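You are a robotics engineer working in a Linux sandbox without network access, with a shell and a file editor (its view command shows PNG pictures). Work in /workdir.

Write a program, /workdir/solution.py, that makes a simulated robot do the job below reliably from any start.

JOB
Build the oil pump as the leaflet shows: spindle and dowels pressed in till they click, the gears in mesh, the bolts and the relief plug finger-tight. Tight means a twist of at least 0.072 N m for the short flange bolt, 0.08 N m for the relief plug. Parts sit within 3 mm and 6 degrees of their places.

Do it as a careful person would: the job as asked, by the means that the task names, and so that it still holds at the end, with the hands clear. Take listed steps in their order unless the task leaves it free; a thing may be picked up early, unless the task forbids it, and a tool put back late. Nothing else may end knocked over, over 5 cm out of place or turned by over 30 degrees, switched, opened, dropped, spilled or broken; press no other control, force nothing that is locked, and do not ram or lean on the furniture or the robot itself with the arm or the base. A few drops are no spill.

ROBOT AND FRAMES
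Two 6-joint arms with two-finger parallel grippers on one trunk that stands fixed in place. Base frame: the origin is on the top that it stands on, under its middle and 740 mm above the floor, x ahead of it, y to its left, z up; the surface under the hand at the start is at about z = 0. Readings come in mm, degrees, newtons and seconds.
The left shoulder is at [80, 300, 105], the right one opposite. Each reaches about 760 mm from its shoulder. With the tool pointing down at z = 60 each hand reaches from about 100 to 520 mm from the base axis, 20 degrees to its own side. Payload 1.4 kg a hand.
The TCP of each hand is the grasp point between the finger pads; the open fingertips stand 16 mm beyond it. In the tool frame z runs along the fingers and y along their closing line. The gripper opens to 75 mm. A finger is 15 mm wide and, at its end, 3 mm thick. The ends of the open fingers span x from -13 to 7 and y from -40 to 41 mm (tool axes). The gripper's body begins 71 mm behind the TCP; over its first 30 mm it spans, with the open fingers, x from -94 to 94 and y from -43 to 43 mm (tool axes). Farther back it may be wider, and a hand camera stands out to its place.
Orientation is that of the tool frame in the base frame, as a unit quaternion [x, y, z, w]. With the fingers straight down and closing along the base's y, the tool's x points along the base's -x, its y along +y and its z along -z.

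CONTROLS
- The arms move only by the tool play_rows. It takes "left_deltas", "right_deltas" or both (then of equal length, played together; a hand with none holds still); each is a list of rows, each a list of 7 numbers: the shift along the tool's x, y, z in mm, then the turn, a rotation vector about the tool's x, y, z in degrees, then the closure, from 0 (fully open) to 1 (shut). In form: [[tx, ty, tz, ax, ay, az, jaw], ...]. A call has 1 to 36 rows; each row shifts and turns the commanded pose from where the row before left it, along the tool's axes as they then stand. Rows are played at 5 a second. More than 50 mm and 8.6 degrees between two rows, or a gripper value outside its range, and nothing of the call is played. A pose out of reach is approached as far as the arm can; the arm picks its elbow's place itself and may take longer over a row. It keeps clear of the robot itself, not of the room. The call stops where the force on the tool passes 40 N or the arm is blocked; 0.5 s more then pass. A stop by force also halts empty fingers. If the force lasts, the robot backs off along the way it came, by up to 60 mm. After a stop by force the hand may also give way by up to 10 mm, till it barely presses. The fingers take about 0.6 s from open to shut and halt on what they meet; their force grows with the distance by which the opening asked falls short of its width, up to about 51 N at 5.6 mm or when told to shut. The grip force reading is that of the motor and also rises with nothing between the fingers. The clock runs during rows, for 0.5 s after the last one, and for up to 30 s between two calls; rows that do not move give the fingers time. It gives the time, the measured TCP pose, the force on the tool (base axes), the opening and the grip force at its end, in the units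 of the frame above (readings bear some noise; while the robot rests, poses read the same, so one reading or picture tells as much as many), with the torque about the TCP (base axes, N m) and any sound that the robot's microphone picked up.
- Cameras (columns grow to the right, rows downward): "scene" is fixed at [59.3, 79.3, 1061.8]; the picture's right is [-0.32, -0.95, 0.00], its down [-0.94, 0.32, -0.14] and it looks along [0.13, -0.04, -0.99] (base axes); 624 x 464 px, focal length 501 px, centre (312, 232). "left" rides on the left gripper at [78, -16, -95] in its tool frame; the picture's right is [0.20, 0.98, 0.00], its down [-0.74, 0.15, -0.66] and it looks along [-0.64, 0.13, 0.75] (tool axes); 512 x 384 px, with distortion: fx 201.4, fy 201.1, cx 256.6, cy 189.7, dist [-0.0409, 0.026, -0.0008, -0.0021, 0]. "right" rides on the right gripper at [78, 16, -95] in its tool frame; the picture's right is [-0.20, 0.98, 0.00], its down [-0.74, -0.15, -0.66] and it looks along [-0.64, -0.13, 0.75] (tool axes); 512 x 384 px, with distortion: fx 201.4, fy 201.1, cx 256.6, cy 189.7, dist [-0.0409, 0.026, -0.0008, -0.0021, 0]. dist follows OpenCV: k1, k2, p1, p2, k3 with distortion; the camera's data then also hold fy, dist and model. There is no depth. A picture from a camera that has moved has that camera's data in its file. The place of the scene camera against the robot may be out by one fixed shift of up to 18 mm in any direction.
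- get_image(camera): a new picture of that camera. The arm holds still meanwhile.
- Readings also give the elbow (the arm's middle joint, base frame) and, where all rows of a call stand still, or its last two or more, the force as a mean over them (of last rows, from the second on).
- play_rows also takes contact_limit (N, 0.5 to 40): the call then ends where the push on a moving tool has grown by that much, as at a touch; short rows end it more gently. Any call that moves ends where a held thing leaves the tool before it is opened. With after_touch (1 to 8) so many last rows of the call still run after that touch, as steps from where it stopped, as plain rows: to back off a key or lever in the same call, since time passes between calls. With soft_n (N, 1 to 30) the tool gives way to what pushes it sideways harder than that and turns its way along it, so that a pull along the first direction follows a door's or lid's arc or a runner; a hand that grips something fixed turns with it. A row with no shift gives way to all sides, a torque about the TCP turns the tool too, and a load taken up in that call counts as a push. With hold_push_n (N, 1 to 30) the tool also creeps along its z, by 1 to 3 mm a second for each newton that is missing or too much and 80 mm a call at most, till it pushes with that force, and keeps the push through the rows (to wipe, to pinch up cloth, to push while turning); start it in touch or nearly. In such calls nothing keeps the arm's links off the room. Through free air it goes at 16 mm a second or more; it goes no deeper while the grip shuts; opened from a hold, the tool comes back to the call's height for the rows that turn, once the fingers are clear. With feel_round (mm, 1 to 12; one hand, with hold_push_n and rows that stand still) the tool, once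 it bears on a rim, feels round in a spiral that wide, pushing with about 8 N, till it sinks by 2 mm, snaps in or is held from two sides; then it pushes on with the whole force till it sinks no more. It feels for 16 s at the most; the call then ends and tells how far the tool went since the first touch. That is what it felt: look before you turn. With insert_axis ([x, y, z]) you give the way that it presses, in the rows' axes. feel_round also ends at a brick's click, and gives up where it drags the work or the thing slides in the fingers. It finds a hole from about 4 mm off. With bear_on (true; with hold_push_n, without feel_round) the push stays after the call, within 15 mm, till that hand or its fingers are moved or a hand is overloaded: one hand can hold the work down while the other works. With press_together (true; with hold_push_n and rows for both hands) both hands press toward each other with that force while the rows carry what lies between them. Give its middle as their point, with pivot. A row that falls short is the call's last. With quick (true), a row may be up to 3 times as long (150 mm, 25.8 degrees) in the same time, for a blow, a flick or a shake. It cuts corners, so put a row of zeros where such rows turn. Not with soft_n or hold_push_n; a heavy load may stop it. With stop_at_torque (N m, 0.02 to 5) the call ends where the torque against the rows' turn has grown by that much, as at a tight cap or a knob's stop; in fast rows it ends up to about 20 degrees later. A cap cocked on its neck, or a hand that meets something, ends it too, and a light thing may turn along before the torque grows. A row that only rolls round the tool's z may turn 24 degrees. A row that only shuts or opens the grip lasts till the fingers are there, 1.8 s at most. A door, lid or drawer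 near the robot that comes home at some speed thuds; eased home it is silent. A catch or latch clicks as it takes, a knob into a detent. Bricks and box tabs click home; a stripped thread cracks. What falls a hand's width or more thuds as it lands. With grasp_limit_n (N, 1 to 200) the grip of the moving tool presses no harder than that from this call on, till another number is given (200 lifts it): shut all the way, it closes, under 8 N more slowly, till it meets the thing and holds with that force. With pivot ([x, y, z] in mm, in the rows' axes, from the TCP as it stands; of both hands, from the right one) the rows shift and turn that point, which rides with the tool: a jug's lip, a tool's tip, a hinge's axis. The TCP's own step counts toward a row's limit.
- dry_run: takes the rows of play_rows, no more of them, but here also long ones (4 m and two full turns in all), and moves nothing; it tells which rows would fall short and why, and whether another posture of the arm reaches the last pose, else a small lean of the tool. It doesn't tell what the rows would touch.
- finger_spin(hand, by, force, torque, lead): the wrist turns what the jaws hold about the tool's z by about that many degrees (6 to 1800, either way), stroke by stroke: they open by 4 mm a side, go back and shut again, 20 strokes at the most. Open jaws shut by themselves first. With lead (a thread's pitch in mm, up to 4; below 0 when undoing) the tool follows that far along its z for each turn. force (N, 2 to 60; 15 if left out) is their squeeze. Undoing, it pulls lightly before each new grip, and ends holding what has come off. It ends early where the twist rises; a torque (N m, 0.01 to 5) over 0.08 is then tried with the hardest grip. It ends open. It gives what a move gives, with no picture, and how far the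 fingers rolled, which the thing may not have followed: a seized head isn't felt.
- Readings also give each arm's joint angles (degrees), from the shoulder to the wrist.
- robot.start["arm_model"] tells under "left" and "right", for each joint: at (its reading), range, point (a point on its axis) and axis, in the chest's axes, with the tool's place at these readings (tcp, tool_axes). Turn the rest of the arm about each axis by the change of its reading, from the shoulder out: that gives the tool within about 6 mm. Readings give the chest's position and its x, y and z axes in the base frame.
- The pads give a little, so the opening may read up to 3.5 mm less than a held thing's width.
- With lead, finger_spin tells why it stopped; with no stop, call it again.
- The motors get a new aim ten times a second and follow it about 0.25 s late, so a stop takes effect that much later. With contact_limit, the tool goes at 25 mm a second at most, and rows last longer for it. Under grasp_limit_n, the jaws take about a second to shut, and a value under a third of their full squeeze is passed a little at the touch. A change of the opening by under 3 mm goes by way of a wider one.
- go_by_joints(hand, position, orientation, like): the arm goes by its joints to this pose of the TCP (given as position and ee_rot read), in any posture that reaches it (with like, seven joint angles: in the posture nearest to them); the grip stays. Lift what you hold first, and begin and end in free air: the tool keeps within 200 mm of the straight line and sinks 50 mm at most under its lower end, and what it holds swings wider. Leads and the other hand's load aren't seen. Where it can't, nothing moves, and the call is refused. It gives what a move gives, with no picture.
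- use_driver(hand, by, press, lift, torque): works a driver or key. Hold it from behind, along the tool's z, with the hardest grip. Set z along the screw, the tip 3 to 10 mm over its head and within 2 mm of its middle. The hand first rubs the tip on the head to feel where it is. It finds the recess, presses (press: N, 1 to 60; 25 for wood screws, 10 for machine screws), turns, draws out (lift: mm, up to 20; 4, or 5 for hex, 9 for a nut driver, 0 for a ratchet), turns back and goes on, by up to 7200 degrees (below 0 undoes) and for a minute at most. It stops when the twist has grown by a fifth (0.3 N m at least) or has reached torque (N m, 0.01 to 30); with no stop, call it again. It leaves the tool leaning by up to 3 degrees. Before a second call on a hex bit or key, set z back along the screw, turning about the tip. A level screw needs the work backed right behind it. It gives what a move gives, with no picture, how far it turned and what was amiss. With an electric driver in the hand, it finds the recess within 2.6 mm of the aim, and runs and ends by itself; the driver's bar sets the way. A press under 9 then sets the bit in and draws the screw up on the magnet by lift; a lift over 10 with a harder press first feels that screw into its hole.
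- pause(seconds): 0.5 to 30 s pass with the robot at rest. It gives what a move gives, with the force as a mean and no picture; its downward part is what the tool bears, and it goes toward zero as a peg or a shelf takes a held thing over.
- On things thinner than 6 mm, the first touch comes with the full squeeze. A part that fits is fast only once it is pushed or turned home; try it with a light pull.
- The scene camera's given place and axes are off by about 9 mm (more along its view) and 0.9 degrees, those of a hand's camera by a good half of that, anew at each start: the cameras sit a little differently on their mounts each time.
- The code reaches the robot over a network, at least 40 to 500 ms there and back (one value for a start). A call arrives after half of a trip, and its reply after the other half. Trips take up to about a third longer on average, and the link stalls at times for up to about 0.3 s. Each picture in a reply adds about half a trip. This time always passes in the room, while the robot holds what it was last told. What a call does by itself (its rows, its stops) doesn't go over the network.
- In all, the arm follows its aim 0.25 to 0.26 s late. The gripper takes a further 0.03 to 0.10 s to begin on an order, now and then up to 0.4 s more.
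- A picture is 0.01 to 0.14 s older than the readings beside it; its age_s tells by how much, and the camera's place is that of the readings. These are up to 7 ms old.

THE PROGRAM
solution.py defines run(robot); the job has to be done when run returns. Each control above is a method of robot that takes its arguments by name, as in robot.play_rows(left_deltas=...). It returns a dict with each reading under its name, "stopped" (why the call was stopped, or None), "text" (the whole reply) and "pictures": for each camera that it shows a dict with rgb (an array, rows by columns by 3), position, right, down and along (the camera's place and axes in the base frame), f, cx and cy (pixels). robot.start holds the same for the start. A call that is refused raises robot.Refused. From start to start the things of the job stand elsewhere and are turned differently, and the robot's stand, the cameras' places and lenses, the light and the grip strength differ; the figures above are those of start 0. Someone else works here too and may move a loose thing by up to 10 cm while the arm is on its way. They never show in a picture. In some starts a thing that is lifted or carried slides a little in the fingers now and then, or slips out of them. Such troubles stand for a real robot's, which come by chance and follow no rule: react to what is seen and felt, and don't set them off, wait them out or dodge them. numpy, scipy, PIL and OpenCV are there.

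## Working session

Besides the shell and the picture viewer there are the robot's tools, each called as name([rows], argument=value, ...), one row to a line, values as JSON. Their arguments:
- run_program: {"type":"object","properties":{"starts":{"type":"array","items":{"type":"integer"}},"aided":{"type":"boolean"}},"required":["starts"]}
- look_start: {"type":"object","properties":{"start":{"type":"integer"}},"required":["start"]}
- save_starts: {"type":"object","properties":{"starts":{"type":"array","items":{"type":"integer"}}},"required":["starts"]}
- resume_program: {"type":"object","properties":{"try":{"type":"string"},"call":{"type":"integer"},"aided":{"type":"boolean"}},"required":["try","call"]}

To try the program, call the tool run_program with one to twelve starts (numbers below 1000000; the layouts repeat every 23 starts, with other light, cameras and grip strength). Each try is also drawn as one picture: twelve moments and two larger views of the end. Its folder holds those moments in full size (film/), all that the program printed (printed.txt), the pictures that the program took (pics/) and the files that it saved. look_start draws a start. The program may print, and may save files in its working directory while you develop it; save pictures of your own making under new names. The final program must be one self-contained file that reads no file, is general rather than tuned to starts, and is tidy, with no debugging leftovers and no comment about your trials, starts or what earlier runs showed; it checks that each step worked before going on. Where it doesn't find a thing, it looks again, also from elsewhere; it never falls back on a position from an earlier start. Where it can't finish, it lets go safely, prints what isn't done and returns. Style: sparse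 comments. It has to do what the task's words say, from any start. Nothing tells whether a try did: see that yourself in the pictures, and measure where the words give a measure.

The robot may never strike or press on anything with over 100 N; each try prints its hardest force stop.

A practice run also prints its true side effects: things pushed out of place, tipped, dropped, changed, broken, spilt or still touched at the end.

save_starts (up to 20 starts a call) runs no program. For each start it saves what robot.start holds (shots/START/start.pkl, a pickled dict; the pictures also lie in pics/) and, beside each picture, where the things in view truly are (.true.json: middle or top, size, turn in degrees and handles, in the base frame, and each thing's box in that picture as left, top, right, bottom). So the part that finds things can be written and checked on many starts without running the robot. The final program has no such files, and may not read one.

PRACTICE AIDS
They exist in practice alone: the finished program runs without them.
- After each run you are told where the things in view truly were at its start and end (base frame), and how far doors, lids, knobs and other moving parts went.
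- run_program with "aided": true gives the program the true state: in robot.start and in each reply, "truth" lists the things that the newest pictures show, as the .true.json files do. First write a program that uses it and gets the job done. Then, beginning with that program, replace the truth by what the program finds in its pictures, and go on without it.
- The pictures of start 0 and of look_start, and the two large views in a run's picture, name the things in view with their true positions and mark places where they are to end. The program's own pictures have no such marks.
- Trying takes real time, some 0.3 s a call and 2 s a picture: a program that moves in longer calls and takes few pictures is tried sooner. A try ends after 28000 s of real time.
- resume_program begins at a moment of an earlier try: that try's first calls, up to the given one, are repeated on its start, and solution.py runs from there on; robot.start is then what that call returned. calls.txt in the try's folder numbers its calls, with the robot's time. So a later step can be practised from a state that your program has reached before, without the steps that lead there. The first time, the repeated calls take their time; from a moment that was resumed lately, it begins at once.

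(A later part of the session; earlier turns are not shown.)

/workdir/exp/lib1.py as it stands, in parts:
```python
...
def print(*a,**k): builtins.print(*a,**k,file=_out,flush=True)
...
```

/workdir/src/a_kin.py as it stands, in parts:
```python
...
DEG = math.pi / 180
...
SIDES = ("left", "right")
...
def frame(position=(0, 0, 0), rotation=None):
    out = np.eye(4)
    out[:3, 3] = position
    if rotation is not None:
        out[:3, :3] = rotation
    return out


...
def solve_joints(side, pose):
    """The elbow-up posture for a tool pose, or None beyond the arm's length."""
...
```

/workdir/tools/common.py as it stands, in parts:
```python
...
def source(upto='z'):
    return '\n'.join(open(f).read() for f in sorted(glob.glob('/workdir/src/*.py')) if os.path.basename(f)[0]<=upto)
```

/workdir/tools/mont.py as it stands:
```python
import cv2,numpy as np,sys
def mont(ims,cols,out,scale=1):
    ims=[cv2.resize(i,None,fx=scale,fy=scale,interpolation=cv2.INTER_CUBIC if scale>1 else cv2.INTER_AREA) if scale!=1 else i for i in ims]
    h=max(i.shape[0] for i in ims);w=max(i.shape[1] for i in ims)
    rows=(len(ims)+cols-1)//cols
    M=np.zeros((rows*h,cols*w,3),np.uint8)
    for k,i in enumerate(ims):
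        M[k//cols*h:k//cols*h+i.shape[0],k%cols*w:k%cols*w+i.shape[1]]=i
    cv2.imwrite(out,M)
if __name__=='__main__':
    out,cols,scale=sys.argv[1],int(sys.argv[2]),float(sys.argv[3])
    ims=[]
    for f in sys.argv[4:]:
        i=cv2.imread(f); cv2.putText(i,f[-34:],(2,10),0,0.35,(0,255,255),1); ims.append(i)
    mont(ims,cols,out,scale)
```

```bash
cd /workdir && cat src/c_view.py src/d_shapes.py src/e_calib.py
```

```text
# ---------------------------------------------------------------- pictures

DARK, SOLID, BRASS, BRIGHT, ANY = range(5)  # what lies on the inner side of an edge


def nominal_mount(side):
    position = np.array([78, -16, -94.6] if side == "left" else [78, 16, -95.5])
    along = unit(np.r_[unit(-position[:2]) * 0.6569, 0.7540])
    right = unit(np.cross(UP, -along))
    return frame(position, np.column_stack([right, np.cross(along, right), along]))


class View:
    """One picture with its lens, its read pose and the channels that tell parts from the mat."""

    def __init__(self, camera, picture, opening=0.0):
        self.camera, self.opening = camera, opening
        self.focal = np.array([picture["f"], picture.get("fy", picture["f"])])
        self.centre = np.array([picture["cx"], picture["cy"]]) - 0.5
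        self.dist = np.array(picture.get("dist", np.zeros(5)), float)
        axes = np.column_stack([picture["right"], picture["down"], picture["along"]])
        self.pose = self.read_pose = frame(picture["position"], Rotation.from_matrix(axes).as_matrix())
        self.joints = None
        if camera in SIDES:
            self.joints = solve_joints(camera, self.read_pose @ inverse(nominal_mount(camera)))
        light = cv2.GaussianBlur((np.asarray(picture["rgb"], np.float32) / 100) ** 2.2, (0, 0), 0.6)
        rgb = 100 * light ** (1 / 2.2)
        self.size = rgb.shape[1::-1]
        self.free = np.ones(rgb.shape[:2], np.uint8)
        logs = np.log(rgb + 12)
        red, blue, grey = logs[..., 0] - logs[..., 1], logs[..., 2] - logs[..., 1], rgb.mean(2)
        r, b, g = red[::4, ::4], blue[::4, ::4], grey[::4, ::4]
        plain = (abs(b) < 0.3) & (g > 30)
        neutral = np.median(red[345:, 200:310]) if camera in SIDES else np.percentile(r[plain], 88)
        mat = plain & (r < neutral - 0.2)
        mat_red, mat_blue, self.mat_grey = neutral - 0.32, 0.0, 110.0
        if mat.sum() > 100:
            mat_red, mat_blue, self.mat_grey = (float(np.median(c[mat])) for c in (r, b, g))
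        self.colour = np.dstack([light.mean(2), 1.5 * (light[..., 0] - light[..., 1]), 0.8 * (light[..., 2] - light[..., 1])])
        self.cues = np.dstack([np.log((self.mat_grey + 12) / (grey + 12)),
                               (red - mat_red) / (neutral - mat_red), mat_blue - blue]).astype(np.float32)

    def pixels(self, points):
        """Pixels of points given in the camera's frame."""
        depth = np.maximum(points[..., 2], 1.0)
        x, y = np.clip(points[..., 0] / depth, -3, 3), np.clip(points[..., 1] / depth, -3, 3)
        k1, k2, p1, p2, k3 = self.dist
        r2 = x * x + y * y
        gain = 1 + r2 * (k1 + r2 * (k2 + r2 * k3))
        bent = [x * gain + 2 * p1 * x * y + p2 * (r2 + 2 * x * x), y * gain + p1 * (r2 + 2 * y * y) + 2 * p2 * x * y]
        return np.stack(bent, -1) * self.focal + self.centre

    def project(self, points):
        return self.pixels(apply(inverse(self.pose), points))

    def rays(self, pixels):
        """Directions in the camera's frame."""
        goal = np.asarray(pixels, float)
        ray = np.concatenate([(goal - self.centre) / self.focal, np.ones(goal.shape[:-1] + (1,))], -1)
        for _ in range(5):
            ray[..., :2] += (goal - self.pixels(ray)) / self.focal
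        return unit(ray)

    def on_plane(self, pixels, height):
        rays, eye = self.rays(pixels) @ self.pose[:3, :3].T, self.pose[:3, 3]
        return eye + rays * (height - eye[2]) / np.minimum(rays[..., 2:], -1e-3)

    def sees(self, pixels, border=3):
        inside = ((pixels > border) & (pixels < np.subtract(self.size, border + 1))).all(-1)
        at = np.where(inside[..., None], np.rint(pixels), 0).astype(int)
        return inside & (self.free[at[..., 1], at[..., 0]] > 0)


def sample(image, pixels):
    return cv2.remap(image, np.asarray(pixels, np.float32), None, cv2.INTER_LINEAR, borderMode=cv2.BORDER_REPLICATE)


def edge_contrast(inner, outer, kinds):
    """How well the cues on both sides of edges agree with the kinds of those edges; 1 is clear."""
    step = inner - outer
    table = np.array([[5, 0, 0], [0, 3, 0], [0, 0, 3], [-5, 0, 0], [0, 0, 0.0]])
    return np.where(kinds == ANY, length(step * [4, 2.5, 3]), (step * table[kinds]).sum(-1))


def find_edges(view, pixels, normals, kinds, reach):
    """Offsets along the normals to the best matching edges, and how far each can be trusted."""
    steps = np.arange(-reach - 2, reach + 2.01, 0.5)
    line = pixels[:, None] + steps[None, :, None] * normals[:, None]
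    colour, cues = sample(view.colour, line), sample(view.cues, line)
    slope = length(colour[:, 5:-1] + colour[:, 4:-2] - colour[:, 2:-4] - colour[:, 1:-5])
    gain = 45 * (colour[:, 4:-4, 0] + 0.03) ** -0.55
    agree = np.clip(edge_contrast(cues[:, 1:-7], cues[:, 7:-1], kinds[:, None]), 0, 1)
    before, here, after = slope[:, :-2], slope[:, 1:-1], slope[:, 2:]
    steps = steps[4:-4]
    score = np.sqrt(gain * here) * agree * (here >= before) * (here > after) * np.exp(-0.6 * (steps / reach) ** 2)
    at = np.arange(len(pixels)), score.argmax(1)
    bend = np.minimum(before[at] - 2 * here[at] + after[at], -1e-3)
    offset = steps[at[1]] + np.clip(0.25 * (before[at] - after[at]) / bend, -0.3, 0.3)
    trust = np.clip(gain[at] * here[at] / 25, 0, 1) * np.clip(2 * agree[at] - 0.6, 0, 1) * (score[at] > 0)
    return offset, trust


class Edges:
    """Points on the edges of a thing, with their outward normals and kinds."""

    def __init__(self, points, normals, kinds):
        self.points, self.normals = np.asarray(points, float), np.asarray(normals, float)
        self.kinds = np.broadcast_to(kinds, len(self.points))

    def __add__(self, other):
        return Edges(np.vstack([self.points, other.points]), np.vstack([self.normals, other.normals]),
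                     np.r_[self.kinds, other.kinds])

    def __getitem__(self, keep):
        return Edges(self.points[keep], self.normals[keep], self.kinds[keep])

    def moved(self, pose):
        return Edges(apply(pose, self.points), self.normals @ pose[:3, :3].T, self.kinds)

    def in_picture(self, view, pose, tangents=None):
        """Pixels and outward picture normals; the pose leads into the camera's frame."""
        tangents = np.cross(UP, self.normals) if tangents is None else tangents
        pixels, ahead, out = view.pixels(apply(pose, self.points + 0.2 * np.stack([0 * tangents, tangents, self.normals])))
        across = unit((ahead - pixels)[:, ::-1] * [1, -1])
        return pixels, across * np.where(((out - pixels) * across).sum(1) < 0, -1, 1)[:, None]


def ring(x, y, z, radius, kind, spacing=1.6):
    angles = np.linspace(0, 2 * math.pi, max(12, int(2 * math.pi * radius / spacing)), endpoint=False)
    normals = np.column_stack([np.cos(angles), np.sin(angles), 0 * angles])
    return Edges([x, y, z] + radius * normals, normals, kind)


def rounded_rim(half_x, half_y, z, corner, kind, spacing=3.0):
    points, normals = [], []
    for k in range(4):
        turn = rot_z(k * math.pi / 2)
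        a, b = (half_x, half_y) if k % 2 == 0 else (half_y, half_x)
        for y in np.linspace(corner - b, b - corner, int(2 * (b - corner) / spacing)):
            points.append(turn @ [a, y, z])
            normals.append(turn[:, 0])
        for angle in np.array([22.5, 45, 67.5]) * DEG:
            normals.append(turn @ [math.cos(angle), math.sin(angle), 0])
            points.append(turn @ [a - corner, b - corner, z] + corner * normals[-1])
    return Edges(points, normals, kind)


def fit_edges(looks, spread, reaches=(5, 3, 2, 1.5), start=None):
    """Moves a thing so that its edges meet those in the pictures.

    Each look is a view, the thing's expected pose in that camera's frame, its edges and their
    tangents. Gives the move, its information matrix and the share of the edges that was found."""
    move = np.zeros(6) if start is None else np.array(start, float)
    prior = np.linalg.inv(spread) if np.ndim(spread) == 2 else np.diag(1 / np.square(spread))
    information, found = np.zeros((6, 6)), 0.0
    for reach in reaches:
        slopes, offsets, trusts = [], [], []
        for view, pose, edges, tangents in looks:
            pose = pose @ twist(move)
            pixels, normals = edges.in_picture(view, pose, tangents)
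            seen = view.sees(pixels)
            if not seen.any():
                continue
            offset, trust = find_edges(view, pixels[seen], normals[seen], edges.kinds[seen], reach)
            points = edges.points[seen]
            nudged = view.pixels(apply(pose, points + 0.1 * np.eye(3)[:, None]))
            slope = ((nudged - pixels[seen]) * normals[seen]).sum(-1).T / 0.1
            slopes.append(np.hstack([slope, np.cross(points, slope)]))
            offsets.append(offset)
            trusts.append(trust)
        if sum(map(len, offsets)) < 10:
            return move, np.zeros((6, 6)), 0.0
        slope, offset, trust = np.vstack(slopes), np.concatenate(offsets), np.concatenate(trusts)
        step = np.zeros(6)
        for scale in (reach, 0.6 * reach, 0.35 * reach, 0.3 * reach):
            weight = trust / (1 + ((offset - slope @ step) / scale) ** 2) ** 1.5
            information = slope.T @ (slope * weight[:, None])
            step = np.linalg.solve(information + prior, slope.T @ (weight * offset) - prior @ move)
        total = twist(move) @ twist(step)
        move = np.r_[total[:3, 3], rot_log(total[:3, :3])]
        found = float(np.mean((trust > 0.2) & (abs(offset - slope @ step) < 0.7)))
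    return move, information, found


def best_shift(view, pixels, normals, kinds, span, stride=1.5):
    """The shift of projected edges in the picture at which they fit best, and its score."""
    steps = np.arange(-span, span + 0.1, stride)
    shifts = np.stack(np.meshgrid(steps, steps), -1).reshape(-1, 1, 2)
    pick = slice(None, None, 1 + len(pixels) // 160)
    at, out = pixels[pick] + shifts, 1.5 * normals[pick]
    agree = np.clip(edge_contrast(sample(view.cues, at - out), sample(view.cues, at + out), kinds[pick]), -0.5, 1)
    score = np.where(view.sees(at), agree, 0.2).mean(1)
    best = np.argmax(score - 0.05 * (length(shifts[:, 0]) / span) ** 2)
    return shifts[best, 0], float(score[best])


def move_for_shift(view, pose, points, shift, spread):
    """The most likely move of a thing that shifts its picture by so many pixels."""
    points = points[::1 + len(points) // 20]
    base = view.pixels(apply(pose, points))
    slope = np.column_stack([(view.pixels(apply(pose @ twist(e), points)) - base).ravel() for e in 1e-3 * np.eye(6)]) / 1e-3
    prior = np.linalg.inv(spread) if np.ndim(spread) == 2 else np.diag(1 / np.square(spread))
    weight = 1 / (len(points) * (0.5 + 0.08 * length(shift)) ** 2)
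    return np.linalg.solve(weight * slope.T @ slope + prior, weight * slope.T @ np.tile(shift, len(points)))


# ------------------------------------------------------------------ shapes

# Outlines of the left hand's fingers as its camera sees them, y counted from the pad's face.
FINGER_OUTLINES = np.array([
    [[5.8, -25.2, -61.2], [5.9, -25.15, -53.7], [5.7, -7.55, -11.7], [5.65, -2.6, 15.9],
     [4.0, 0.0, 17.35], [-12.2, 0.1, 10.0], [-46.4, -1.9, -31.1]],
    [[4.1, 25.0, -64.2], [5.4, 23.45, -48.6], [5.9, 7.55, -11.7], [5.85, 2.65, 15.45],
     [4.5, 0.35, 16.05], [-7.5, 0.05, 14.55], [-52.6, 2.3, -37.0]]])


def finger_corners(side, opening):
    corners = FINGER_OUTLINES + np.array([-0.5, 0.5])[:, None, None] * [0, opening, 0]
    return corners * [1, 1 if side == "left" else -1, 1]


def finger_edges(side, opening, kind=ANY):
    points, normals, tangents = [], [], []
    eye = nominal_mount(side)[:3, 3]
    for corners, inner_from in zip(finger_corners(side, opening), (45, 9)):
        counts = (5, 16, 12, 3) + ((7, 14) if opening >= inner_from else ())
        for a, b, count in zip(corners, corners[1:], counts):
            points += [a + (b - a) * (k + 0.75) / (count + 0.5) for k in range(count)]
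            tangents += [unit(b - a)] * count
            normals += [unit(np.cross(a - eye, b - a)) * np.sign(corners[0, 1])] * count
    return Edges(points, normals, kind), np.array(tangents)


def paint(mask, pixels, value, grow=0):
    hull = cv2.convexHull(np.rint(np.clip(pixels, -2000, 2000) * 8).astype(np.int32))
    cv2.fillConvexPoly(mask, hull, value, shift=3)
    if grow:
        cv2.polylines(mask, [hull], True, value, 2 * grow, shift=3)


def box_corners(low, high):
    return np.array(list(itertools.product(*zip(low, high))), float)


def hide_gripper(view, mount, grow=3):
    half = max(view.opening / 2 + 27, 45)
    hulls = [box_corners((-95, -half, -64), (6, half, -54)), box_corners((-95, -85, -150), (-20, 85, -60))]
    for corners in finger_corners(view.camera, view.opening):
        pad = np.array([[6, corners[4, 1], -12], [6, corners[4, 1], -60]])
        hulls += [np.vstack([corners[2:], pad]), np.vstack([corners[:3], corners[6:], pad])]
    for hull in hulls:
        paint(view.free, view.pixels(apply(inverse(mount), hull)), 0, grow)


def carried(pose):
    """Matrix that turns a small move in a pose's own frame into one in its parent's frame."""
    out = np.zeros((6, 6))
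    out[:3, :3] = out[3:, 3:] = pose[:3, :3]
    out[:3, 3:] = np.cross(pose[:3, 3], pose[:3, :3].T).T
    return out


def camera_spread(camera_pose, shift, turn):
    """The doubt about a camera's pose, as a covariance of moves in the frame it is given in."""
    gain = carried(camera_pose) * np.r_[[shift] * 3, [turn] * 3]
    return gain @ gain.T


def find_mount(views):
    """The true place of a hand camera on its gripper, from the fingers' outlines."""
    side = views[0].camera
    pose, spread = inverse(nominal_mount(side)), camera_spread(nominal_mount(side), 5.0, 0.4 * DEG)
    looks = [(view, pose, *finger_edges(side, view.opening)) for view in views]
    fits = []
    for view, depth in itertools.product(views[:3], (-7, 0, 7)):
        edges, tangents = finger_edges(side, view.opening, DARK)
        back = np.r_[depth * pose[2, :3], 0, 0, 0]
        shift, _ = best_shift(view, *edges.in_picture(view, pose @ twist(back), tangents), edges.kinds, 21)
        start = back + move_for_shift(view, pose @ twist(back), edges.points, shift, spread)
        fits.append(fit_edges(looks[:4], spread, (5, 3, 2), start))
    move, _, found = fit_edges(looks, spread, (2, 1.5, 1.5), max(fits, key=lambda fit: fit[2])[0])
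    return inverse(pose @ twist(move)), found


# -------------------------------------------------------- self-calibration

LINK_MASSES = np.array([0, 1.4, 1.0, 0.45, 0.4, 0.75])
LINK_CENTRES = np.array([[0, 0, 0], [0, 0, 130], [-55, 0, 120], [-55, 0, 55], [0, 0, 0], [0, 0, 70.0]])

# Usual value and spread of each error of an arm: joint zeros, sag, play and two harmonics
# (degrees), then the shift and turn of the base and of the camera.
ERROR_MEAN, ERROR_SPREAD = np.array([
    [[0, 0, 0, -0.5, 0, 0], [0.8, 0.8, 1.0, 2.5, 2.0, 2.0]],
    [[0, 0.04, 0.05, 0.28, 0.25, 0], [0, 0.03, 0.06, 0.15, 0.3, 0]],
    [[0, 0, 0, 0.2, 0.15, 0], [0, 0, 0, 0.07, 0.12, 0]],
    [[0, 0, 0, 0, 0, 0], [0.3, 0.2, 0.2, 0.25, 0.25, 0.12]],
    [[0, 0, 0, 0, 0, 0], [0.3, 0.2, 0.2, 0.25, 0.3, 0.1]],
    [[0, 0, 0, 0, -0.7 * DEG, 0], [12, 8, 6, 0.5 * DEG, 0.5 * DEG, 0]],
    [[0, 0, 0, 0, 0, 0], [0.3, 0.3, 0.4, 0.12 * DEG, 0.1 * DEG, 0.15 * DEG]],
]).transpose(1, 0, 2).reshape(2, -1)


def joint_screws(frames):
    """For each joint, the move in the base frame that one radian of it gives."""
    axes = np.einsum("kij,kj->ki", frames[:6, :3, :3], JOINT_AXES)
    return np.hstack([np.cross(frames[:6, :3, 3], axes), axes]).T


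def joint_error_terms(side, joints):
    frames = link_frames(side, joints)
    centres = np.einsum("kij,kj->ki", frames[:6, :3, :3], LINK_CENTRES) + frames[:6, :3, 3]
    weights = -9.81e-3 * LINK_MASSES[:, None] * UP
    loads = np.cumsum(np.hstack([weights, np.cross(centres, weights)])[::-1], 0)[::-1]
    torque = (loads * joint_screws(frames).T).sum(1)
    terms = np.ones(6), torque, np.tanh(torque / 0.1), np.sin(joints), np.cos(joints)
    return np.hstack([np.diag(term) for term in terms]) * DEG


class ArmModel:
    """Where an arm truly is, given what its motors read."""

    def __init__(self, side):
        self.side, self.errors, self.mount = side, ERROR_MEAN.copy(), nominal_mount(side)

    def base(self):
        return frame(BASES[self.side]) @ twist(self.errors[30:36]) @ frame(-BASES[self.side])

    def true_joints(self, joints, terms=None):
        return joints + (joint_error_terms(self.side, joints) if terms is None else terms) @ self.errors[:30]

    def tool(self, joints):
        return self.base() @ forward(self.side, self.true_joints(joints))

    def camera(self, joints, terms=None):
        """The camera's pose, and how each error moves it."""
        terms = joint_error_terms(self.side, joints) if terms is None else terms
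        frames = self.base() @ link_frames(self.side, self.true_joints(joints, terms))
        pose = frames[6] @ self.mount @ twist(self.errors[36:])
        return pose, np.hstack([joint_screws(frames) @ terms, carried(frame(BASES[self.side])), carried(pose)])

    def joints_for(self, pose):
        """The readings at which the tool truly has this pose, or None."""
        goal = solve_joints(self.side, inverse(self.base()) @ pose)
        if goal is None:
            return None
        joints = goal - self.errors[:6] * DEG
        for _ in range(2):
            joints = joints + goal - self.true_joints(joints)
        return joints


class Sighting:
    """A thing's pose as a hand camera saw it; the spot is shared until the thing is moved."""

    def __init__(self, view, spot, pose, information):
        self.side, self.joints, self.spot, self.pose = view.camera, view.joints, spot, pose
        self.terms = joint_error_terms(view.camera, view.joints)
        wobble = camera_spread(inverse(pose), 0.3, 0.08 * DEG)
        self.information = np.linalg.solve(np.eye(6) + information @ wobble, information)


class Spot:
    def __init__(self, pose):
        self.pose = pose


def adjust(models, sightings, rounds):
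    """Finds the arms' errors and the things' places on the bench that explain all sightings."""
    spots = list({id(s.spot): s.spot for s in sightings}.values())
    n, planar = len(ERROR_MEAN), [0, 1, 5]
    first = {id(spot): 2 * n + 3 * k for k, spot in enumerate(spots)}
    misfits = []
    for tolerance in rounds:
        matrix = np.diag(np.r_[np.ones(2 * n), np.tile([1e-4, 1e-4, 1.0], len(spots))])
        pull = np.zeros(len(matrix))
        pull[:2 * n] = np.concatenate([(ERROR_MEAN - models[side].errors) / (ERROR_SPREAD + 1e-12) for side in SIDES])
        misfits = []
        for s in sightings:
            camera, gains = models[s.side].camera(s.joints, s.terms)
            off = inverse(camera @ s.pose) @ s.spot.pose
            miss = np.r_[off[:3, 3], rot_log(off[:3, :3])]
            slide = carried(frame(rotation=s.spot.pose[:3, :3].T))[:, planar]
            slope = np.hstack([carried(inverse(s.spot.pose)) @ gains * ERROR_SPREAD, -slide])
            misfits.append(float(miss @ s.information @ miss))
            weighted = slope.T @ s.information / (1 + misfits[-1] / tolerance ** 2)
            at = np.r_[np.arange(n) + n * SIDES.index(s.side), np.arange(3) + first[id(s.spot)]]
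            matrix[np.ix_(at, at)] += weighted @ slope
            pull[at] += weighted @ miss
        step = np.linalg.solve(matrix, pull)
        for k, side in enumerate(SIDES):
            models[side].errors = models[side].errors + step[k * n:(k + 1) * n] * ERROR_SPREAD
        for spot, (x, y, turn) in zip(spots, step[2 * n:].reshape(-1, 3)):
            spot.pose = frame(spot.pose[:3, 3] + [x, y, 0], rot_z(turn) @ spot.pose[:3, :3])
    return np.array(misfits)
```

```bash
cd /workdir && cat tools/geo.py tools/common.py tools/sub.py exp/e3.py; ls start0/pics; python -c "
import pickle
L=pickle.load(open('layouts.pkl','rb'))
for t in L[0]: print(t)
"
```

```text
from common import *
exec(source('d'))
def body(g):
    e=rounded_rim(54,29,35,g[0],SOLID)
    for a in(-1,1):
        for b in(-1,1): e+=ring(a*g[1],b*g[2],35,g[3],DARK)
        e+=ring(a*g[4],0,35,g[5],DARK)
        r=ring(a*g[6],0,35,19.5,ANY,2.5);r=r[a*r.normals[:,0]>-0.7];r.points=r.points+r.normals*(g[7]-19.5);e+=r
        e+=ring(a*g[6],0,g[8],g[9+(a>0)],DARK)
    return e+ring(g[11],0,g[12],g[13],DARK)
def cover(g):
    e=rounded_rim(54,29,10,g[0],SOLID)
    for a in(-1,1):
        for b in(-1,1): e+=ring(a*g[1],b*g[2],g[3],g[4],DARK)
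        e+=ring(a*g[5],0,g[6],g[7],DARK)
    return e+ring(-g[8],0,g[9],g[10],BRASS)+ring(g[8],0,g[11],g[12],DARK)
def bh(g):
    e=rounded_rim(72,42,22,g[0],BRIGHT)
    for i in range(5): e+=ring(g[1+3*i],g[2+3*i],22,g[3+3*i],DARK)
    return e
def ph(g):
    e=rounded_rim(70,46,14,g[0],BRIGHT)
    for i in range(5): e+=ring(g[1+3*i],g[2+3*i],14,g[3+3*i],DARK)
    return e
_ring=ring
def ring(x,y,z,r,k,sp=None):
    e=_ring(x,y,z,19.5 if sp else 6,k,sp or 1.6);e.points=e.points+e.normals*(r-(19.5 if sp else 6));return e
_rr=rounded_rim
def rounded_rim(a,b,z,c,k):
    e=_rr(a,b,z,7,k);cr=abs(e.normals[:,:2]).min(1)>.1
    e.points[cr,:2]=(np.sign(e.normals[cr,:2])*[a-c,b-c]+c*e.normals[cr,:2]);return e
O={'oil pump body':(body,[9,39,20,3.9,44.5,5,16,19.5,15,6,6,78,50,8.1],-19.5),'pump cover':(cover,[9,39,20,11,4.3,44.5,10,5,16,15,6.1,15,9.6],0),
'short bolt holder':(bh,[6,-46,23,4.5,0,23,4.5,48,0,9,-46,-23,4.5,0,-23,4.5],0),'pump parts holder':(ph,[6,-46,24,6.6,46,24,6.6,46,-24,8.5,-46,-24,5.6,0,-24,5.6],0)}
G={k:np.array(v[1],float) for k,v in O.items()}
if os.path.exists('G.pkl'): G=pickle.load(open('G.pkl','rb'))
def vis(name,e,P):
    eye=inverse(P)[:3,3];keep=np.ones(len(e.points),bool)
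    if name=='oil pump body':
        low=e.points[:,2]<30;at=e.points+(eye-e.points)*((35-e.points[:,2])/(eye[2]-e.points[:,2]))[:,None]
        keep=~low|(np.hypot(abs(at[:,0])-16,at[:,1])<17)
    return keep
if __name__=='__main__':
  obs=[];mounts={}
  for s in (0,10,18,5):
    st,log=pickle.load(open(f'runs/009_start{s}/log.pkl','rb'))
    for side in SIDES:
        ds=[d for d in log if d['side']==side and d['tag']!='scene']
        vs=[View(side,d['pictures'][side],d[side+'_gripper_width']) for d in ds]
        M,f=find_mount(vs[::3]+vs[-6:]);mounts[s,side]=M;print(s,side,f,M[:3,3])
        for v,d in zip(vs,ds):
            hide_gripper(v,M);v.pose=forward(side,v.joints)@M;v.s=s;v.tag=d['tag'];v.time=d['time_s']
            for t in st['truth']:
                if t['name'] not in O: continue
                fn,_,off=O[t['name']];e=fn(G[t['name']])
                W=frame([*t['centre'][:2],0],rot_z(t['yaw']*DEG))@frame([off,0,0]);P=inverse(v.pose)@W
                e=e[vis(t['name'],e,P)]
                px,n=e.in_picture(v,P)
                if v.sees(px).mean()<0.5 or length(P[:3,3])>480: continue
                sp=camera_spread(inverse(P),8,3*DEG)
                sh,sc=best_shift(v,px,n,e.kinds,30,2)
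                m,inf,f=fit_edges([(v,P,e,None)],sp,(7,5,4,3,2,1.5),move_for_shift(v,P,e.points,sh,sp))
                obs.append(dict(v=v,name=t['name'],P=P@twist(m),f=f,W=W,sp=sp,inf=inf))
  ims=[]
  for name,(fn,_,_) in O.items():
    g=G[name];ob=[o for o in obs if o['name']==name]
    for it in range(5):
        e0=fn(g);dP=np.array([(fn(g+0.01*d).points-e0.points)/0.01 for d in np.eye(len(g))])
        H=np.eye(len(g))*.1;b=np.zeros(len(g));thr=np.median([o['f'] for o in ob])*.8
        for o in ob:
            v=o['v'];k=vis(name,e0,o['P']);m,o['inf'],o['f']=fit_edges([(v,o['P'],e0[k],None)],o['sp'],(3,2,1.5));o['P']=P=o['P']@twist(m)
            if o['f']<thr: continue
            px,n=e0.in_picture(v,P);of,tr=find_edges(v,px,n,e0.kinds,3 if it<2 else 1.5)
            sl=((v.pixels(apply(P,e0.points+0.1*np.eye(3)[:,None]))-px)*n).sum(-1).T/0.1
            J=np.hstack([(dP*sl).sum(-1).T,sl,np.cross(e0.points,sl)]);w=tr*k*v.sees(px)/(1+(of/(1.5 if it<2 else .5))**2)
            Hk=J.T@(J*w[:,None]);gk=J.T@(w*of);N=len(g)
            S=Hk[:N,N:]@np.linalg.inv(Hk[N:,N:]+np.linalg.inv(o['sp']));H+=Hk[:N,:N]-S@Hk[N:,:N];b+=gk[:N]-S@gk[N:]
        g+=np.linalg.solve(H,b)
    print(name,len(ob),np.percentile([o['f'] for o in ob],[5,25,50,90]),g)
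    for o in sorted(ob,key=lambda o:length(o['P'][:3,3]))[1:13:3]:
        v=o['v'];px,n=fn(g).in_picture(v,o['P']);c=px.mean(0);k=2.2
        im=cv2.cvtColor(cv2.warpAffine(v.colour[...,0].astype(np.uint8),np.array([[k,0,230-k*c[0]],[0,k,170-k*c[1]]]),(460,340)),8)
        for p in px: cv2.circle(im,tuple(np.rint((p-c)*k+[230,170]).astype(int)),0,(0,0,255),-1)
        ims.append(im)
  mont(ims,4,'v/a.png')
  pickle.dump(G,open('G.pkl','wb'))
  pickle.dump(([dict(s=o['v'].s,side=o['v'].camera,q=o['v'].joints,time=o['v'].time,tag=o['v'].tag,**{k:o[k] for k in('name','P','f','W','inf')}) for o in obs],mounts),open('obs.pkl','wb'))
import sys,pickle,glob,os,json,time
sys.path.insert(0,'/workdir/tools')
from mont import mont
import numpy as np
np.set_printoptions(precision=2,suppress=True,linewidth=170)
def source(upto='z'):
    return '\n'.join(open(f).read() for f in sorted(glob.glob('/workdir/src/*.py')) if os.path.basename(f)[0]<=upto)
from common import *
exec(source('e'))
obs,mounts=pickle.load(open('obs.pkl','rb'))
rng=np.random.default_rng(0)
for nfar,nnear in((4,0),(7,0),(12,0),(7,3),(12,8)):
  E=[];Z=[];MF=[]
  for s in(0,10,18,5):
    ob=[o for o in obs if o['s']==s and o['f']>(0.93 if 'holder' in o['name'] else 0.8) and o['tag']!='jaw']
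    for rep in range(4):
        use=set()
        for side in SIDES:
            for sel,n in((lambda t:t is None,nfar),(lambda t:t is not None,nnear)):
                ts=sorted({o['time'] for o in ob if o['side']==side and sel(o['tag'])});use|=set(rng.permutation(ts)[:n])
        models={k:ArmModel(k) for k in SIDES}
        for k in SIDES: models[k].mount=mounts[s,k]
        spots={o['name']:Spot(shifted(o['W'],[5,5,0])) for o in ob}
        class V: pass
        S=[]
        for o in ob:
            v=V();v.camera=o['side'];v.joints=o['q']
            if o['time'] in use: S.append(Sighting(v,spots[o['name']],o['P'],o['inf']))
        t=time.time();mf=adjust(models,S,(1000,100,20,6,4,4));t=time.time()-t;MF+=list(mf)
        for o in ob:
            if o['time'] not in use and o['tag']==o['name']:
                T=models[o['side']].camera(o['q'])[0]@o['P'];W=spots[o['name']].pose
                E.append(np.r_[T[:3,3]-W[:3,3],rot_log(T[:3,:3]@W[:3,:3].T)/DEG])
        Z+=[spots[o['name']].pose[:2,3]-o['W'][:2,3] for o in ob[:4]]
  print(nfar,nnear,np.median(np.abs(E),0),np.percentile(np.abs(E),95,0),np.std(Z,0),np.percentile(MF,[50,95]),round(t,2))
def run(robot):
    t0=time.time()
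    A={s:XArm(robot,s) for s in SIDES}
    tr=robot.start['truth'];rng=np.random.default_rng(1)
    lf=[t for t in tr if t['name']=='leaflet'][0]
    leaf=frame([*lf['centre'][:2],0],rot_z(lf['yaw']*DEG))@frame([0,-96.5,0])
    def room(s,floor=62):
        o=SIDES[s=='left'];sp=arm_spheres(o,75)
        return Room(s,arm_spheres(s,75),(sphere_centres(o,A[o].q(),sp),sp[:,4]),leaf,floor=floor)
    def park(s): A[s].go(np.array([60 if s=='left' else -60,-10,95,80,0,0])*DEG,room(s))
    try:
        park('right')
        for s in SIDES:
            a=A[s];rm=room(s);todo=[]
            for name,n,zr in [('oil pump body',9,(85,110)),('pump cover',3,(85,95)),('pump parts holder',2,(85,110)),('short bolt holder',2,(85,110)),(None,12,(90,220))]:
                c=[t for t in tr if t['name']==name];k=0
                if name and not c: continue
                for it in range(3000):
                    yaw=rng.uniform(-3.14,3.14)
                    if name:
                        p=np.r_[c[0]['centre'][:2]+rng.normal(size=2)*8+rng.uniform(20,55)*np.array([math.cos(yaw),math.sin(yaw)]),rng.uniform(*zr)]
                        T=hand_down(p,yaw)@twist(np.r_[0,0,0,rng.normal(size=2)*0.1,0])
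                    else:
                        p=np.array([rng.uniform(120,480),rng.uniform(-450,450),rng.uniform(*zr)])
                        yaw=math.atan2(-p[1],290-p[0])+rng.normal()*0.4
                        T=hand_down(p,yaw)@twist(np.r_[0,0,0,rng.normal(size=2)*0.3,0])
                    q=solve_joints(s,T)
                    if joint_margin(q)>3*DEG and q[2]>28*DEG and rm.clearance(q)>4 and room(s,0).clearance(q)>25:
                        todo.append((q,name));k+=1
                        if k==n: break
            while todo:
                i=int(np.argmin([abs(q-a.q()).max() for q,_ in todo]));q,name=todo.pop(i)
                if a.go(q,rm): a.pic(name)
                if name=='oil pump body': qb=q
            a.go(qb,rm)
            for j in (0,0.25,0.5,0.75,0.87,1):
                a.jaw=j;a.play([a.cmd]*2);a.pic('jaw')
            a.jaw=0
            park(s)
        A['left'].pic('scene','scene')
    finally:
        pickle.dump((robot.start,LOG),open('log.pkl','wb'));print('real',t0,time.time()-t0)
000_left.json
000_left.png
000_right.json
000_right.png
000_scene.json
000_scene.png
{'name': 'oil pump body', 'centre': [286.0, 61.0, 25.0], 'size': [147.0, 58.0, 50.0], 'yaw': 56.0, 'tilt': 0, 'foot_top_z': [0.0, 50.0], 'box': [252, 174, 323, 214]}
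{'name': 'idler gear', 'centre': [399.0, 70.0, 10.0], 'size': [37.0, 38.0, 20.0], 'yaw': -169.0, 'tilt': 0, 'foot_top_z': [0.0, 20.0], 'box': [257, 135, 275, 155]}
{'name': 'drive gear', 'centre': [109.0, 110.0, 28.0], 'size': [37.0, 38.0, 56.0], 'yaw': -106.0, 'tilt': 0, 'foot_top_z': [0.0, 57.0], 'box': [282, 269, 300, 287]}
{'name': 'pump cover', 'centre': [393.0, -125.0, 8.0], 'size': [108.0, 58.0, 15.0], 'yaw': -35.0, 'tilt': 0, 'foot_top_z': [0.0, 15.0], 'box': [334, 95, 371, 147]}
{'name': 'relief plunger', 'centre': [294.0, 165.0, 9.0], 'size': [16.0, 16.0, 18.0], 'yaw': 41.0, 'tilt': 0, 'foot_top_z': [0.0, 18.0], 'box': [235, 200, 244, 208]}
{'name': 'idler spindle', 'centre': [360.0, 287.0, 20.0], 'size': [12.0, 12.0, 40.0], 'yaw': -42.0, 'tilt': 0, 'foot_top_z': [0.0, 40.0], 'box': [170, 188, 180, 197]}
{'name': 'dowel', 'centre': [413.0, 274.0, 12.0], 'size': [10.0, 10.0, 23.0], 'yaw': -38.0, 'tilt': 0, 'foot_top_z': [0.0, 23.0], 'box': [171, 165, 178, 172]}
{'name': 'short flange bolt', 'centre': [425.0, -298.0, 18.0], 'size': [17.0, 17.0, 36.0], 'yaw': 163.0, 'tilt': 0, 'foot_top_z': [0.0, 36.0], 'box': [419, 75, 428, 86]}
{'name': 'short flange bolt', 'centre': [101.0, -105.0, 18.0], 'size': [17.0, 17.0, 36.0], 'yaw': -94.0, 'tilt': 0, 'foot_top_z': [0.0, 36.0], 'box': [386, 245, 394, 253]}
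{'name': 'short flange bolt', 'centre': [166.0, -62.0, 18.0], 'size': [17.0, 17.0, 36.0], 'yaw': -35.0, 'tilt': 0, 'foot_top_z': [0.0, 36.0], 'box': [356, 222, 364, 230]}
{'name': 'short flange bolt', 'centre': [416.0, -41.0, 18.0], 'size': [17.0, 17.0, 36.0], 'yaw': -70.0, 'tilt': 0, 'foot_top_z': [0.0, 36.0], 'box': [309, 115, 316, 125]}
{'name': 'relief plug', 'centre': [283.0, -67.0, 18.0], 'size': [24.0, 24.0, 36.0], 'yaw': 83.0, 'tilt': 0, 'foot_top_z': [0.0, 37.0], 'box': [339, 167, 350, 179]}
{'name': 'pump parts holder', 'centre': [270.0, 280.0, 7.0], 'size': [140.0, 92.0, 14.0], 'yaw': -90.0, 'tilt': 0, 'foot_top_z': [0.0, 14.0], 'box': [154, 202, 230, 260]}
{'name': 'short bolt holder', 'centre': [265.0, -190.0, 11.0], 'size': [144.0, 84.0, 22.0], 'yaw': -90.0, 'tilt': 0, 'foot_top_z': [0.0, 22.0], 'box': [363, 135, 439, 194]}
{'name': 'leaflet', 'centre': [581.0, 59.0, 133.0], 'size': [420.0, 193.0, 265.0], 'yaw': -87.0, 'tilt': 0, 'foot_top_z': [0.0, 265.0], 'box': [99, 0, 350, 141]}
{'name': 'red bench bin', 'centre': [690.0, 530.0, 38.0], 'size': [200.0, 140.0, 75.0], 'yaw': -88.0, 'tilt': 0, 'foot_top_z': [0.0, 75.0], 'box': [0, 29, 76, 133]}
{'name': 'dowel', 'centre': [207.0, 381.0, 12.0], 'size': [10.0, 10.0, 23.0], 'yaw': -27.0, 'tilt': 0, 'foot_top_z': [0.0, 23.0], 'box': [241, 93, 247, 103]}
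```

View /workdir/start0/pics/000_scene.png

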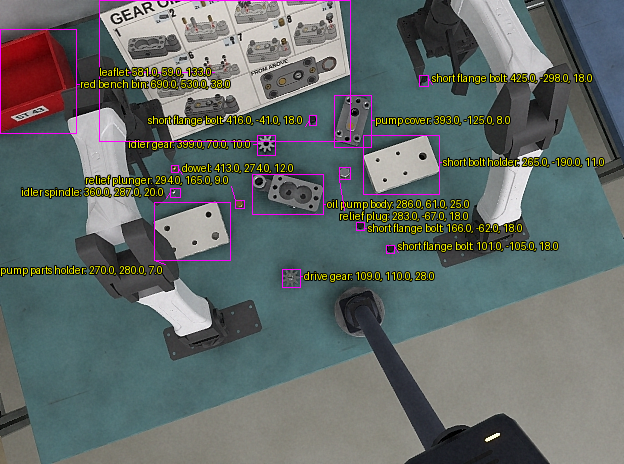

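```bash
cd /workdir && python -c "
import pickle,numpy as np
L=pickle.load(open('layouts.pkl','rb'))
ab={'oil pump body':'BODY','idler gear':'idl','drive gear':'drv','pump cover':'cov','relief plunger':'plg','idler spindle':'spn','dowel':'dow','short flange bolt':'blt','relief plug':'plug'}
for k in range(23):
    s=''
    for t in L[k]:
        if t['name'] in ab:
            c=np.array(t['centre'][:2]);dl=np.hypot(*(c-[60,300]));dr=np.hypot(*(c-[60,-300]))
            s+=' %s %d/%d'%(ab[t['name']],dl,dr)
            if ab[t['name']]=='BODY': s+='(%d,%d,%d)'%(*c,t['yaw'])
    print(k,s)
"; cat tools/lay.py | head -40
```

```text
0  BODY 328/425(286,61,56) idl 409/501 drv 196/412 cov 539/376 plg 270/520 spn 300/659 dow 353/673 blt 700/365 blt 407/199 blt 377/260 blt 492/440 plug 429/322 dow 167/696
1  BODY 456/214(197,-135,177) idl 136/576 drv 489/315 cov 779/342 plg 342/427 spn 254/574 dow 306/304 dow 230/373 blt 786/244 blt 468/137 blt 311/321 blt 365/353 plug 542/185
2  BODY 330/593(376,202,118) idl 351/728 drv 142/546 cov 433/468 plg 367/846 spn 184/605 dow 524/956 dow 117/681 blt 515/427 blt 397/213 blt 303/713 blt 234/468 plug 472/374
3  BODY 274/633(333,272,-96) idl 399/946 drv 111/553 cov 498/397 dow 154/735 dow 427/902 blt 327/524 blt 321/285 blt 154/633 blt 166/434 plug 255/348 plg 116/647 spn 217/689
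4  BODY 523/271(297,-167,-96) idl 371/264 drv 392/564 cov 735/340 plg 445/219 spn 399/289 dow 200/411 blt 639/423 blt 549/452 blt 620/308 blt 405/341 plug 798/416 dow 165/569
5  BODY 319/376(236,33,92) idl 282/521 drv 307/737 cov 442/380 plg 331/446 spn 124/476 dow 364/536 dow 227/420 blt 463/138 blt 672/196 blt 548/335 blt 407/240 plug 272/357
6  BODY 399/230(153,-89,-110) idl 356/536 drv 230/644 cov 681/338 plg 439/499 spn 413/415 dow 357/596 blt 458/400 blt 375/444 blt 499/322 blt 552/296 plug 545/115 dow 131/469
7  BODY 483/373(361,-79,25) idl 409/451 drv 368/306 cov 772/384 plg 450/230 spn 449/277 dow 404/533 dow 445/203 blt 650/402 blt 468/134 blt 802/267 blt 538/205 plug 618/341
8  BODY 452/282(263,-104,127) idl 375/583 drv 284/622 cov 641/279 plg 437/420 spn 314/312 dow 153/554 dow 333/421 blt 759/296 blt 525/145 blt 547/179 blt 700/241 plug 497/119
9  BODY 248/456(233,122,0) idl 314/608 drv 142/469 cov 435/420 plg 385/640 spn 97/677 dow 350/549 dow 168/517 blt 306/348 blt 497/154 blt 384/585 blt 413/187 plug 463/516
10  BODY 375/370(281,-3,-149) idl 152/461 drv 403/619 cov 688/380 plg 434/466 spn 213/411 dow 335/546 dow 381/737 blt 425/204 blt 535/386 blt 484/127 blt 610/426 plug 350/250
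11  BODY 292/532(319,165,-91) idl 434/502 drv 130/726 cov 588/301 plg 342/386 spn 287/691 dow 185/559 dow 210/494 blt 504/466 blt 450/377 blt 180/488 blt 267/392 plug 323/330
12  BODY 527/327(347,-142,23) idl 393/370 drv 257/693 cov 325/346 plg 392/535 spn 405/419 dow 399/256 dow 356/515 blt 377/438 blt 462/381 blt 493/470 blt 481/528 plug 646/328
13  BODY 230/380(115,76,-89) idl 354/695 cov 334/491 plg 360/604 spn 465/832 dow 410/608 dow 296/612 blt 456/362 blt 253/409 blt 320/359 blt 414/233 plug 503/350 drv 297/840
14  BODY 261/438(232,103,-4) idl 459/911 drv 302/704 cov 538/482 plg 146/511 spn 344/515 dow 123/502 dow 348/666 blt 351/627 blt 596/402 blt 393/393 blt 544/339 plug 240/371
15  BODY 324/586(368,199,-2) idl 181/531 drv 348/685 cov 225/414 plg 270/831 spn 340/756 dow 103/545 blt 587/371 blt 341/459 blt 446/529 blt 269/475 plug 542/218 dow 78/601
16  BODY 264/531(294,177,-31) idl 507/963 drv 421/593 cov 533/266 plg 416/535 spn 518/783 dow 252/621 dow 419/667 blt 376/614 blt 281/743 blt 226/387 blt 397/408 plug 474/571
17  BODY 447/400(359,-33,44) idl 366/539 drv 117/581 cov 673/365 plg 231/594 spn 387/623 dow 272/629 dow 214/389 blt 553/381 blt 484/236 blt 385/294 blt 448/262 plug 543/283
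18  BODY 316/312(155,-2,74) idl 346/494 cov 469/387 plg 99/549 spn 349/640 dow 328/394 dow 440/318 blt 628/345 blt 442/500 blt 663/150 blt 389/458 plug 669/326 drv 151/670
19  BODY 378/236(127,-73,-57) idl 572/229 drv 553/414 cov 732/332 spn 261/402 blt 637/305 blt 392/314 blt 594/167 blt 586/93 plug 842/275 plg 471/443 dow 487/503
20  BODY 490/377(368,-82,-60) idl 360/551 drv 404/672 cov 726/327 plg 245/357 spn 345/368 dow 163/450 dow 218/645 blt 300/316 blt 419/483 blt 433/241 blt 378/268 plug 468/262
21  BODY 377/435(333,39,-153) idl 175/436 drv 346/587 cov 722/340 plg 436/567 spn 359/289 dow 290/387 dow 517/407 blt 439/332 blt 296/353 blt 514/314 blt 466/134 plug 465/153
22  BODY 494/194(207,-172,115) idl 349/555 drv 274/546 cov 649/295 plg 301/643 spn 276/328 dow 396/528 dow 393/455 blt 504/347 blt 389/214 blt 380/299 blt 799/253 plug 454/323
import json,glob,pickle,numpy as np,cv2,os,sys
sys.path.insert(0,'tools')
from mont import mont
L={}
for s in sorted(int(x) for x in os.listdir('shots')):
    th=L.setdefault(s%23,{})
    for c in ['scene','left','right']:
        for t in json.load(open(f'shots/{s}/pics/000_{c}.true.json'))['things']:
            if not any(k[0]==t['name'] and np.linalg.norm(np.subtract(k[1],t['centre']))<3 for k in th):
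                th[(t['name'],tuple(t['centre']))]=t
pickle.dump({k:list(v.values()) for k,v in L.items()},open('layouts.pkl','wb'))
ims=[]
sc=0.42
def P(x,y): return (int(310-y*sc),int(330-x*sc))
ab={'oil pump body':'BODY','idler gear':'ig','drive gear':'dg','pump cover':'cov','relief plunger':'pl','idler spindle':'sp','dowel':'d','short flange bolt':'b','relief plug':'PG'}
for k in range(23):
    im=np.full((360,620,3),255,np.uint8)
    cv2.rectangle(im,(0,0),(619,359),(0,0,0))
    for y in(300,-300): cv2.circle(im,P(60,y),int(45*sc),(0,0,0),-1); cv2.circle(im,P(60,y),int(500*sc),(200,200,200),1)
    cv2.circle(im,P(0,0),int(50*sc),(90,0,0),-1)
    print(k,len(L[k]),sorted(set(t['name'] for t in L[k].values())-set(ab)), [ (t['name'],t['tilt']) for t in L[k].values() if t['tilt']], [(t['centre'],t['yaw']) for t in L[k].values() if t['name']=='oil pump body'])
    for t in L[k].values():
        a=np.radians(t['yaw']);u=np.array([np.cos(a),np.sin(a)]);v=np.array([-u[1],u[0]]);c=np.array(t['centre'][:2])
        pts=[P(*(c+i*u*t['size'][0]/2+j*v*t['size'][1]/2)) for i,j in[(1,1),(1,-1),(-1,-1),(-1,1)]]
        cv2.polylines(im,[np.array(pts)],True,(0,0,255) if t['name'] in ab else (150,150,150),1)
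        if t['name'] in ab: cv2.putText(im,ab[t['name']],P(c[0]+8,c[1]-8),0,0.4,(200,0,0),1)
        if t['name'] in('oil pump body','pump cover'): cv2.line(im,P(*c),P(*(c+u*60)),(0,150,0),2)
    cv2.putText(im,str(k),(5,20),0,0.7,(0,0,0),2)
    ims.append(im)
mont(ims[:12],3,'v/l1.png');mont(ims[12:],3,'v/l2.png')
import collections
sz=collections.defaultdict(set)
for k in L:
    for t in L[k].values(): sz[t['name']].add((tuple(t['size']),tuple(t['foot_top_z']),tuple(t.keys())))
for k,v in sz.items(): print(k,v)
```

```bash
cd /workdir && cat > tools/fr.py <<'E'
from common import *
exec(source('a'))
for s in (0,10,18,5):
    st,log=pickle.load(open(f'runs/009_start{s}/log.pkl','rb'))
    if s==0: print(log[0]['left_position'],log[0]['left_ee_rot'],log[0]['pictures']['left']['position'],log[0]['pictures']['left']['right'],[k for k in log[0]['pictures']['left']])
    for side in SIDES:
        ds=[d for d in log if d['side']==side and d['tag'] not in('scene','jaw')]
        qc=np.array([solve_joints(side,d['cmd']) for d in ds]);qm=np.array([solve_joints(side,frame(d[side+'_position'],Rotation.from_quat(d[side+'_ee_rot']).as_matrix())) for d in ds])
        dq=np.diff(qc,axis=0)/DEG;e=(qm-qc)[1:]/DEG
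        out=''
        for j in range(6):
            p=dq[:,j]>2;n=dq[:,j]<-2
            out+=' | %5.2f(%.2f) %5.2f(%.2f)'%(np.median(e[p,j]),e[p,j].std(),np.median(e[n,j]),e[n,j].std())
        print(s,side[0],out)
E
python tools/fr.py
```

```text
[323.3, 50.8, 86.9] [0.059, 0.997, -0.048, 0.016] [242.3  53.3 179.3] [-0.09  0.99 -0.1 ] ['position', 'right', 'down', 'along', 'f', 'cx', 'cy', 'fy', 'dist', 'model', 'age_s', 'rgb']
0 l  |  0.04(0.29)  0.20(0.12) | -0.50(0.36)  0.03(0.17) | -0.19(0.22)  0.57(0.63) | -0.03(0.38)  0.11(0.21) | -0.28(0.20)  0.08(0.11) | -0.36(0.18)  0.14(0.22)
0 r  | -0.11(0.11)  0.13(0.23) | -0.17(0.30)  0.29(0.21) | -0.09(0.31)  0.26(0.36) | -0.17(0.27) -0.02(0.27) | -0.23(0.16)  0.19(0.20) | -0.35(0.26)  0.06(0.18)
10 l  | -0.13(0.12) -0.06(0.29) | -0.30(0.38)  0.31(0.21) |  0.06(0.51)  0.21(0.81) | -0.36(0.53) -0.03(0.40) | -0.16(0.14)  0.26(0.09) | -0.07(0.18)  0.10(0.28)
10 r  | -0.09(0.29)  0.06(0.23) | -0.38(0.43)  0.10(0.19) | -0.15(0.34)  0.53(0.61) | -0.35(0.29)  0.04(0.33) | -0.17(0.14)  0.10(0.16) | -0.10(0.28)  0.16(0.36)
18 l  | -0.06(0.24)  0.05(0.22) | -0.11(0.41)  0.24(0.29) | -0.09(0.65) -0.17(0.45) | -0.20(0.27)  0.11(0.39) | -0.01(0.18)  0.07(0.16) | -0.06(0.26)  0.09(0.23)
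18 r  | -0.05(0.24)  0.19(0.27) |  0.22(0.42)  0.40(0.23) | -0.22(0.30) -0.39(1.01) |  0.18(0.55)  0.32(0.41) | -0.18(0.10)  0.12(0.14) | -0.17(0.31) -0.11(0.25)
5 l  | -0.19(0.16)  0.03(0.13) | -0.29(0.40)  0.19(0.25) |  0.08(0.19)  0.15(0.70) | -0.33(0.22) -0.00(0.45) | -0.01(0.12)  0.36(0.22) | -0.23(0.26)  0.25(0.22)
5 r  | -0.26(0.15)  0.01(0.08) | -0.43(0.15) -0.02(0.17) | -0.05(0.21)  0.31(0.27) | -0.21(0.25)  0.12(0.19) | -0.16(0.09)  0.29(0.15) |  0.06(0.22)  0.22(0.19)
```

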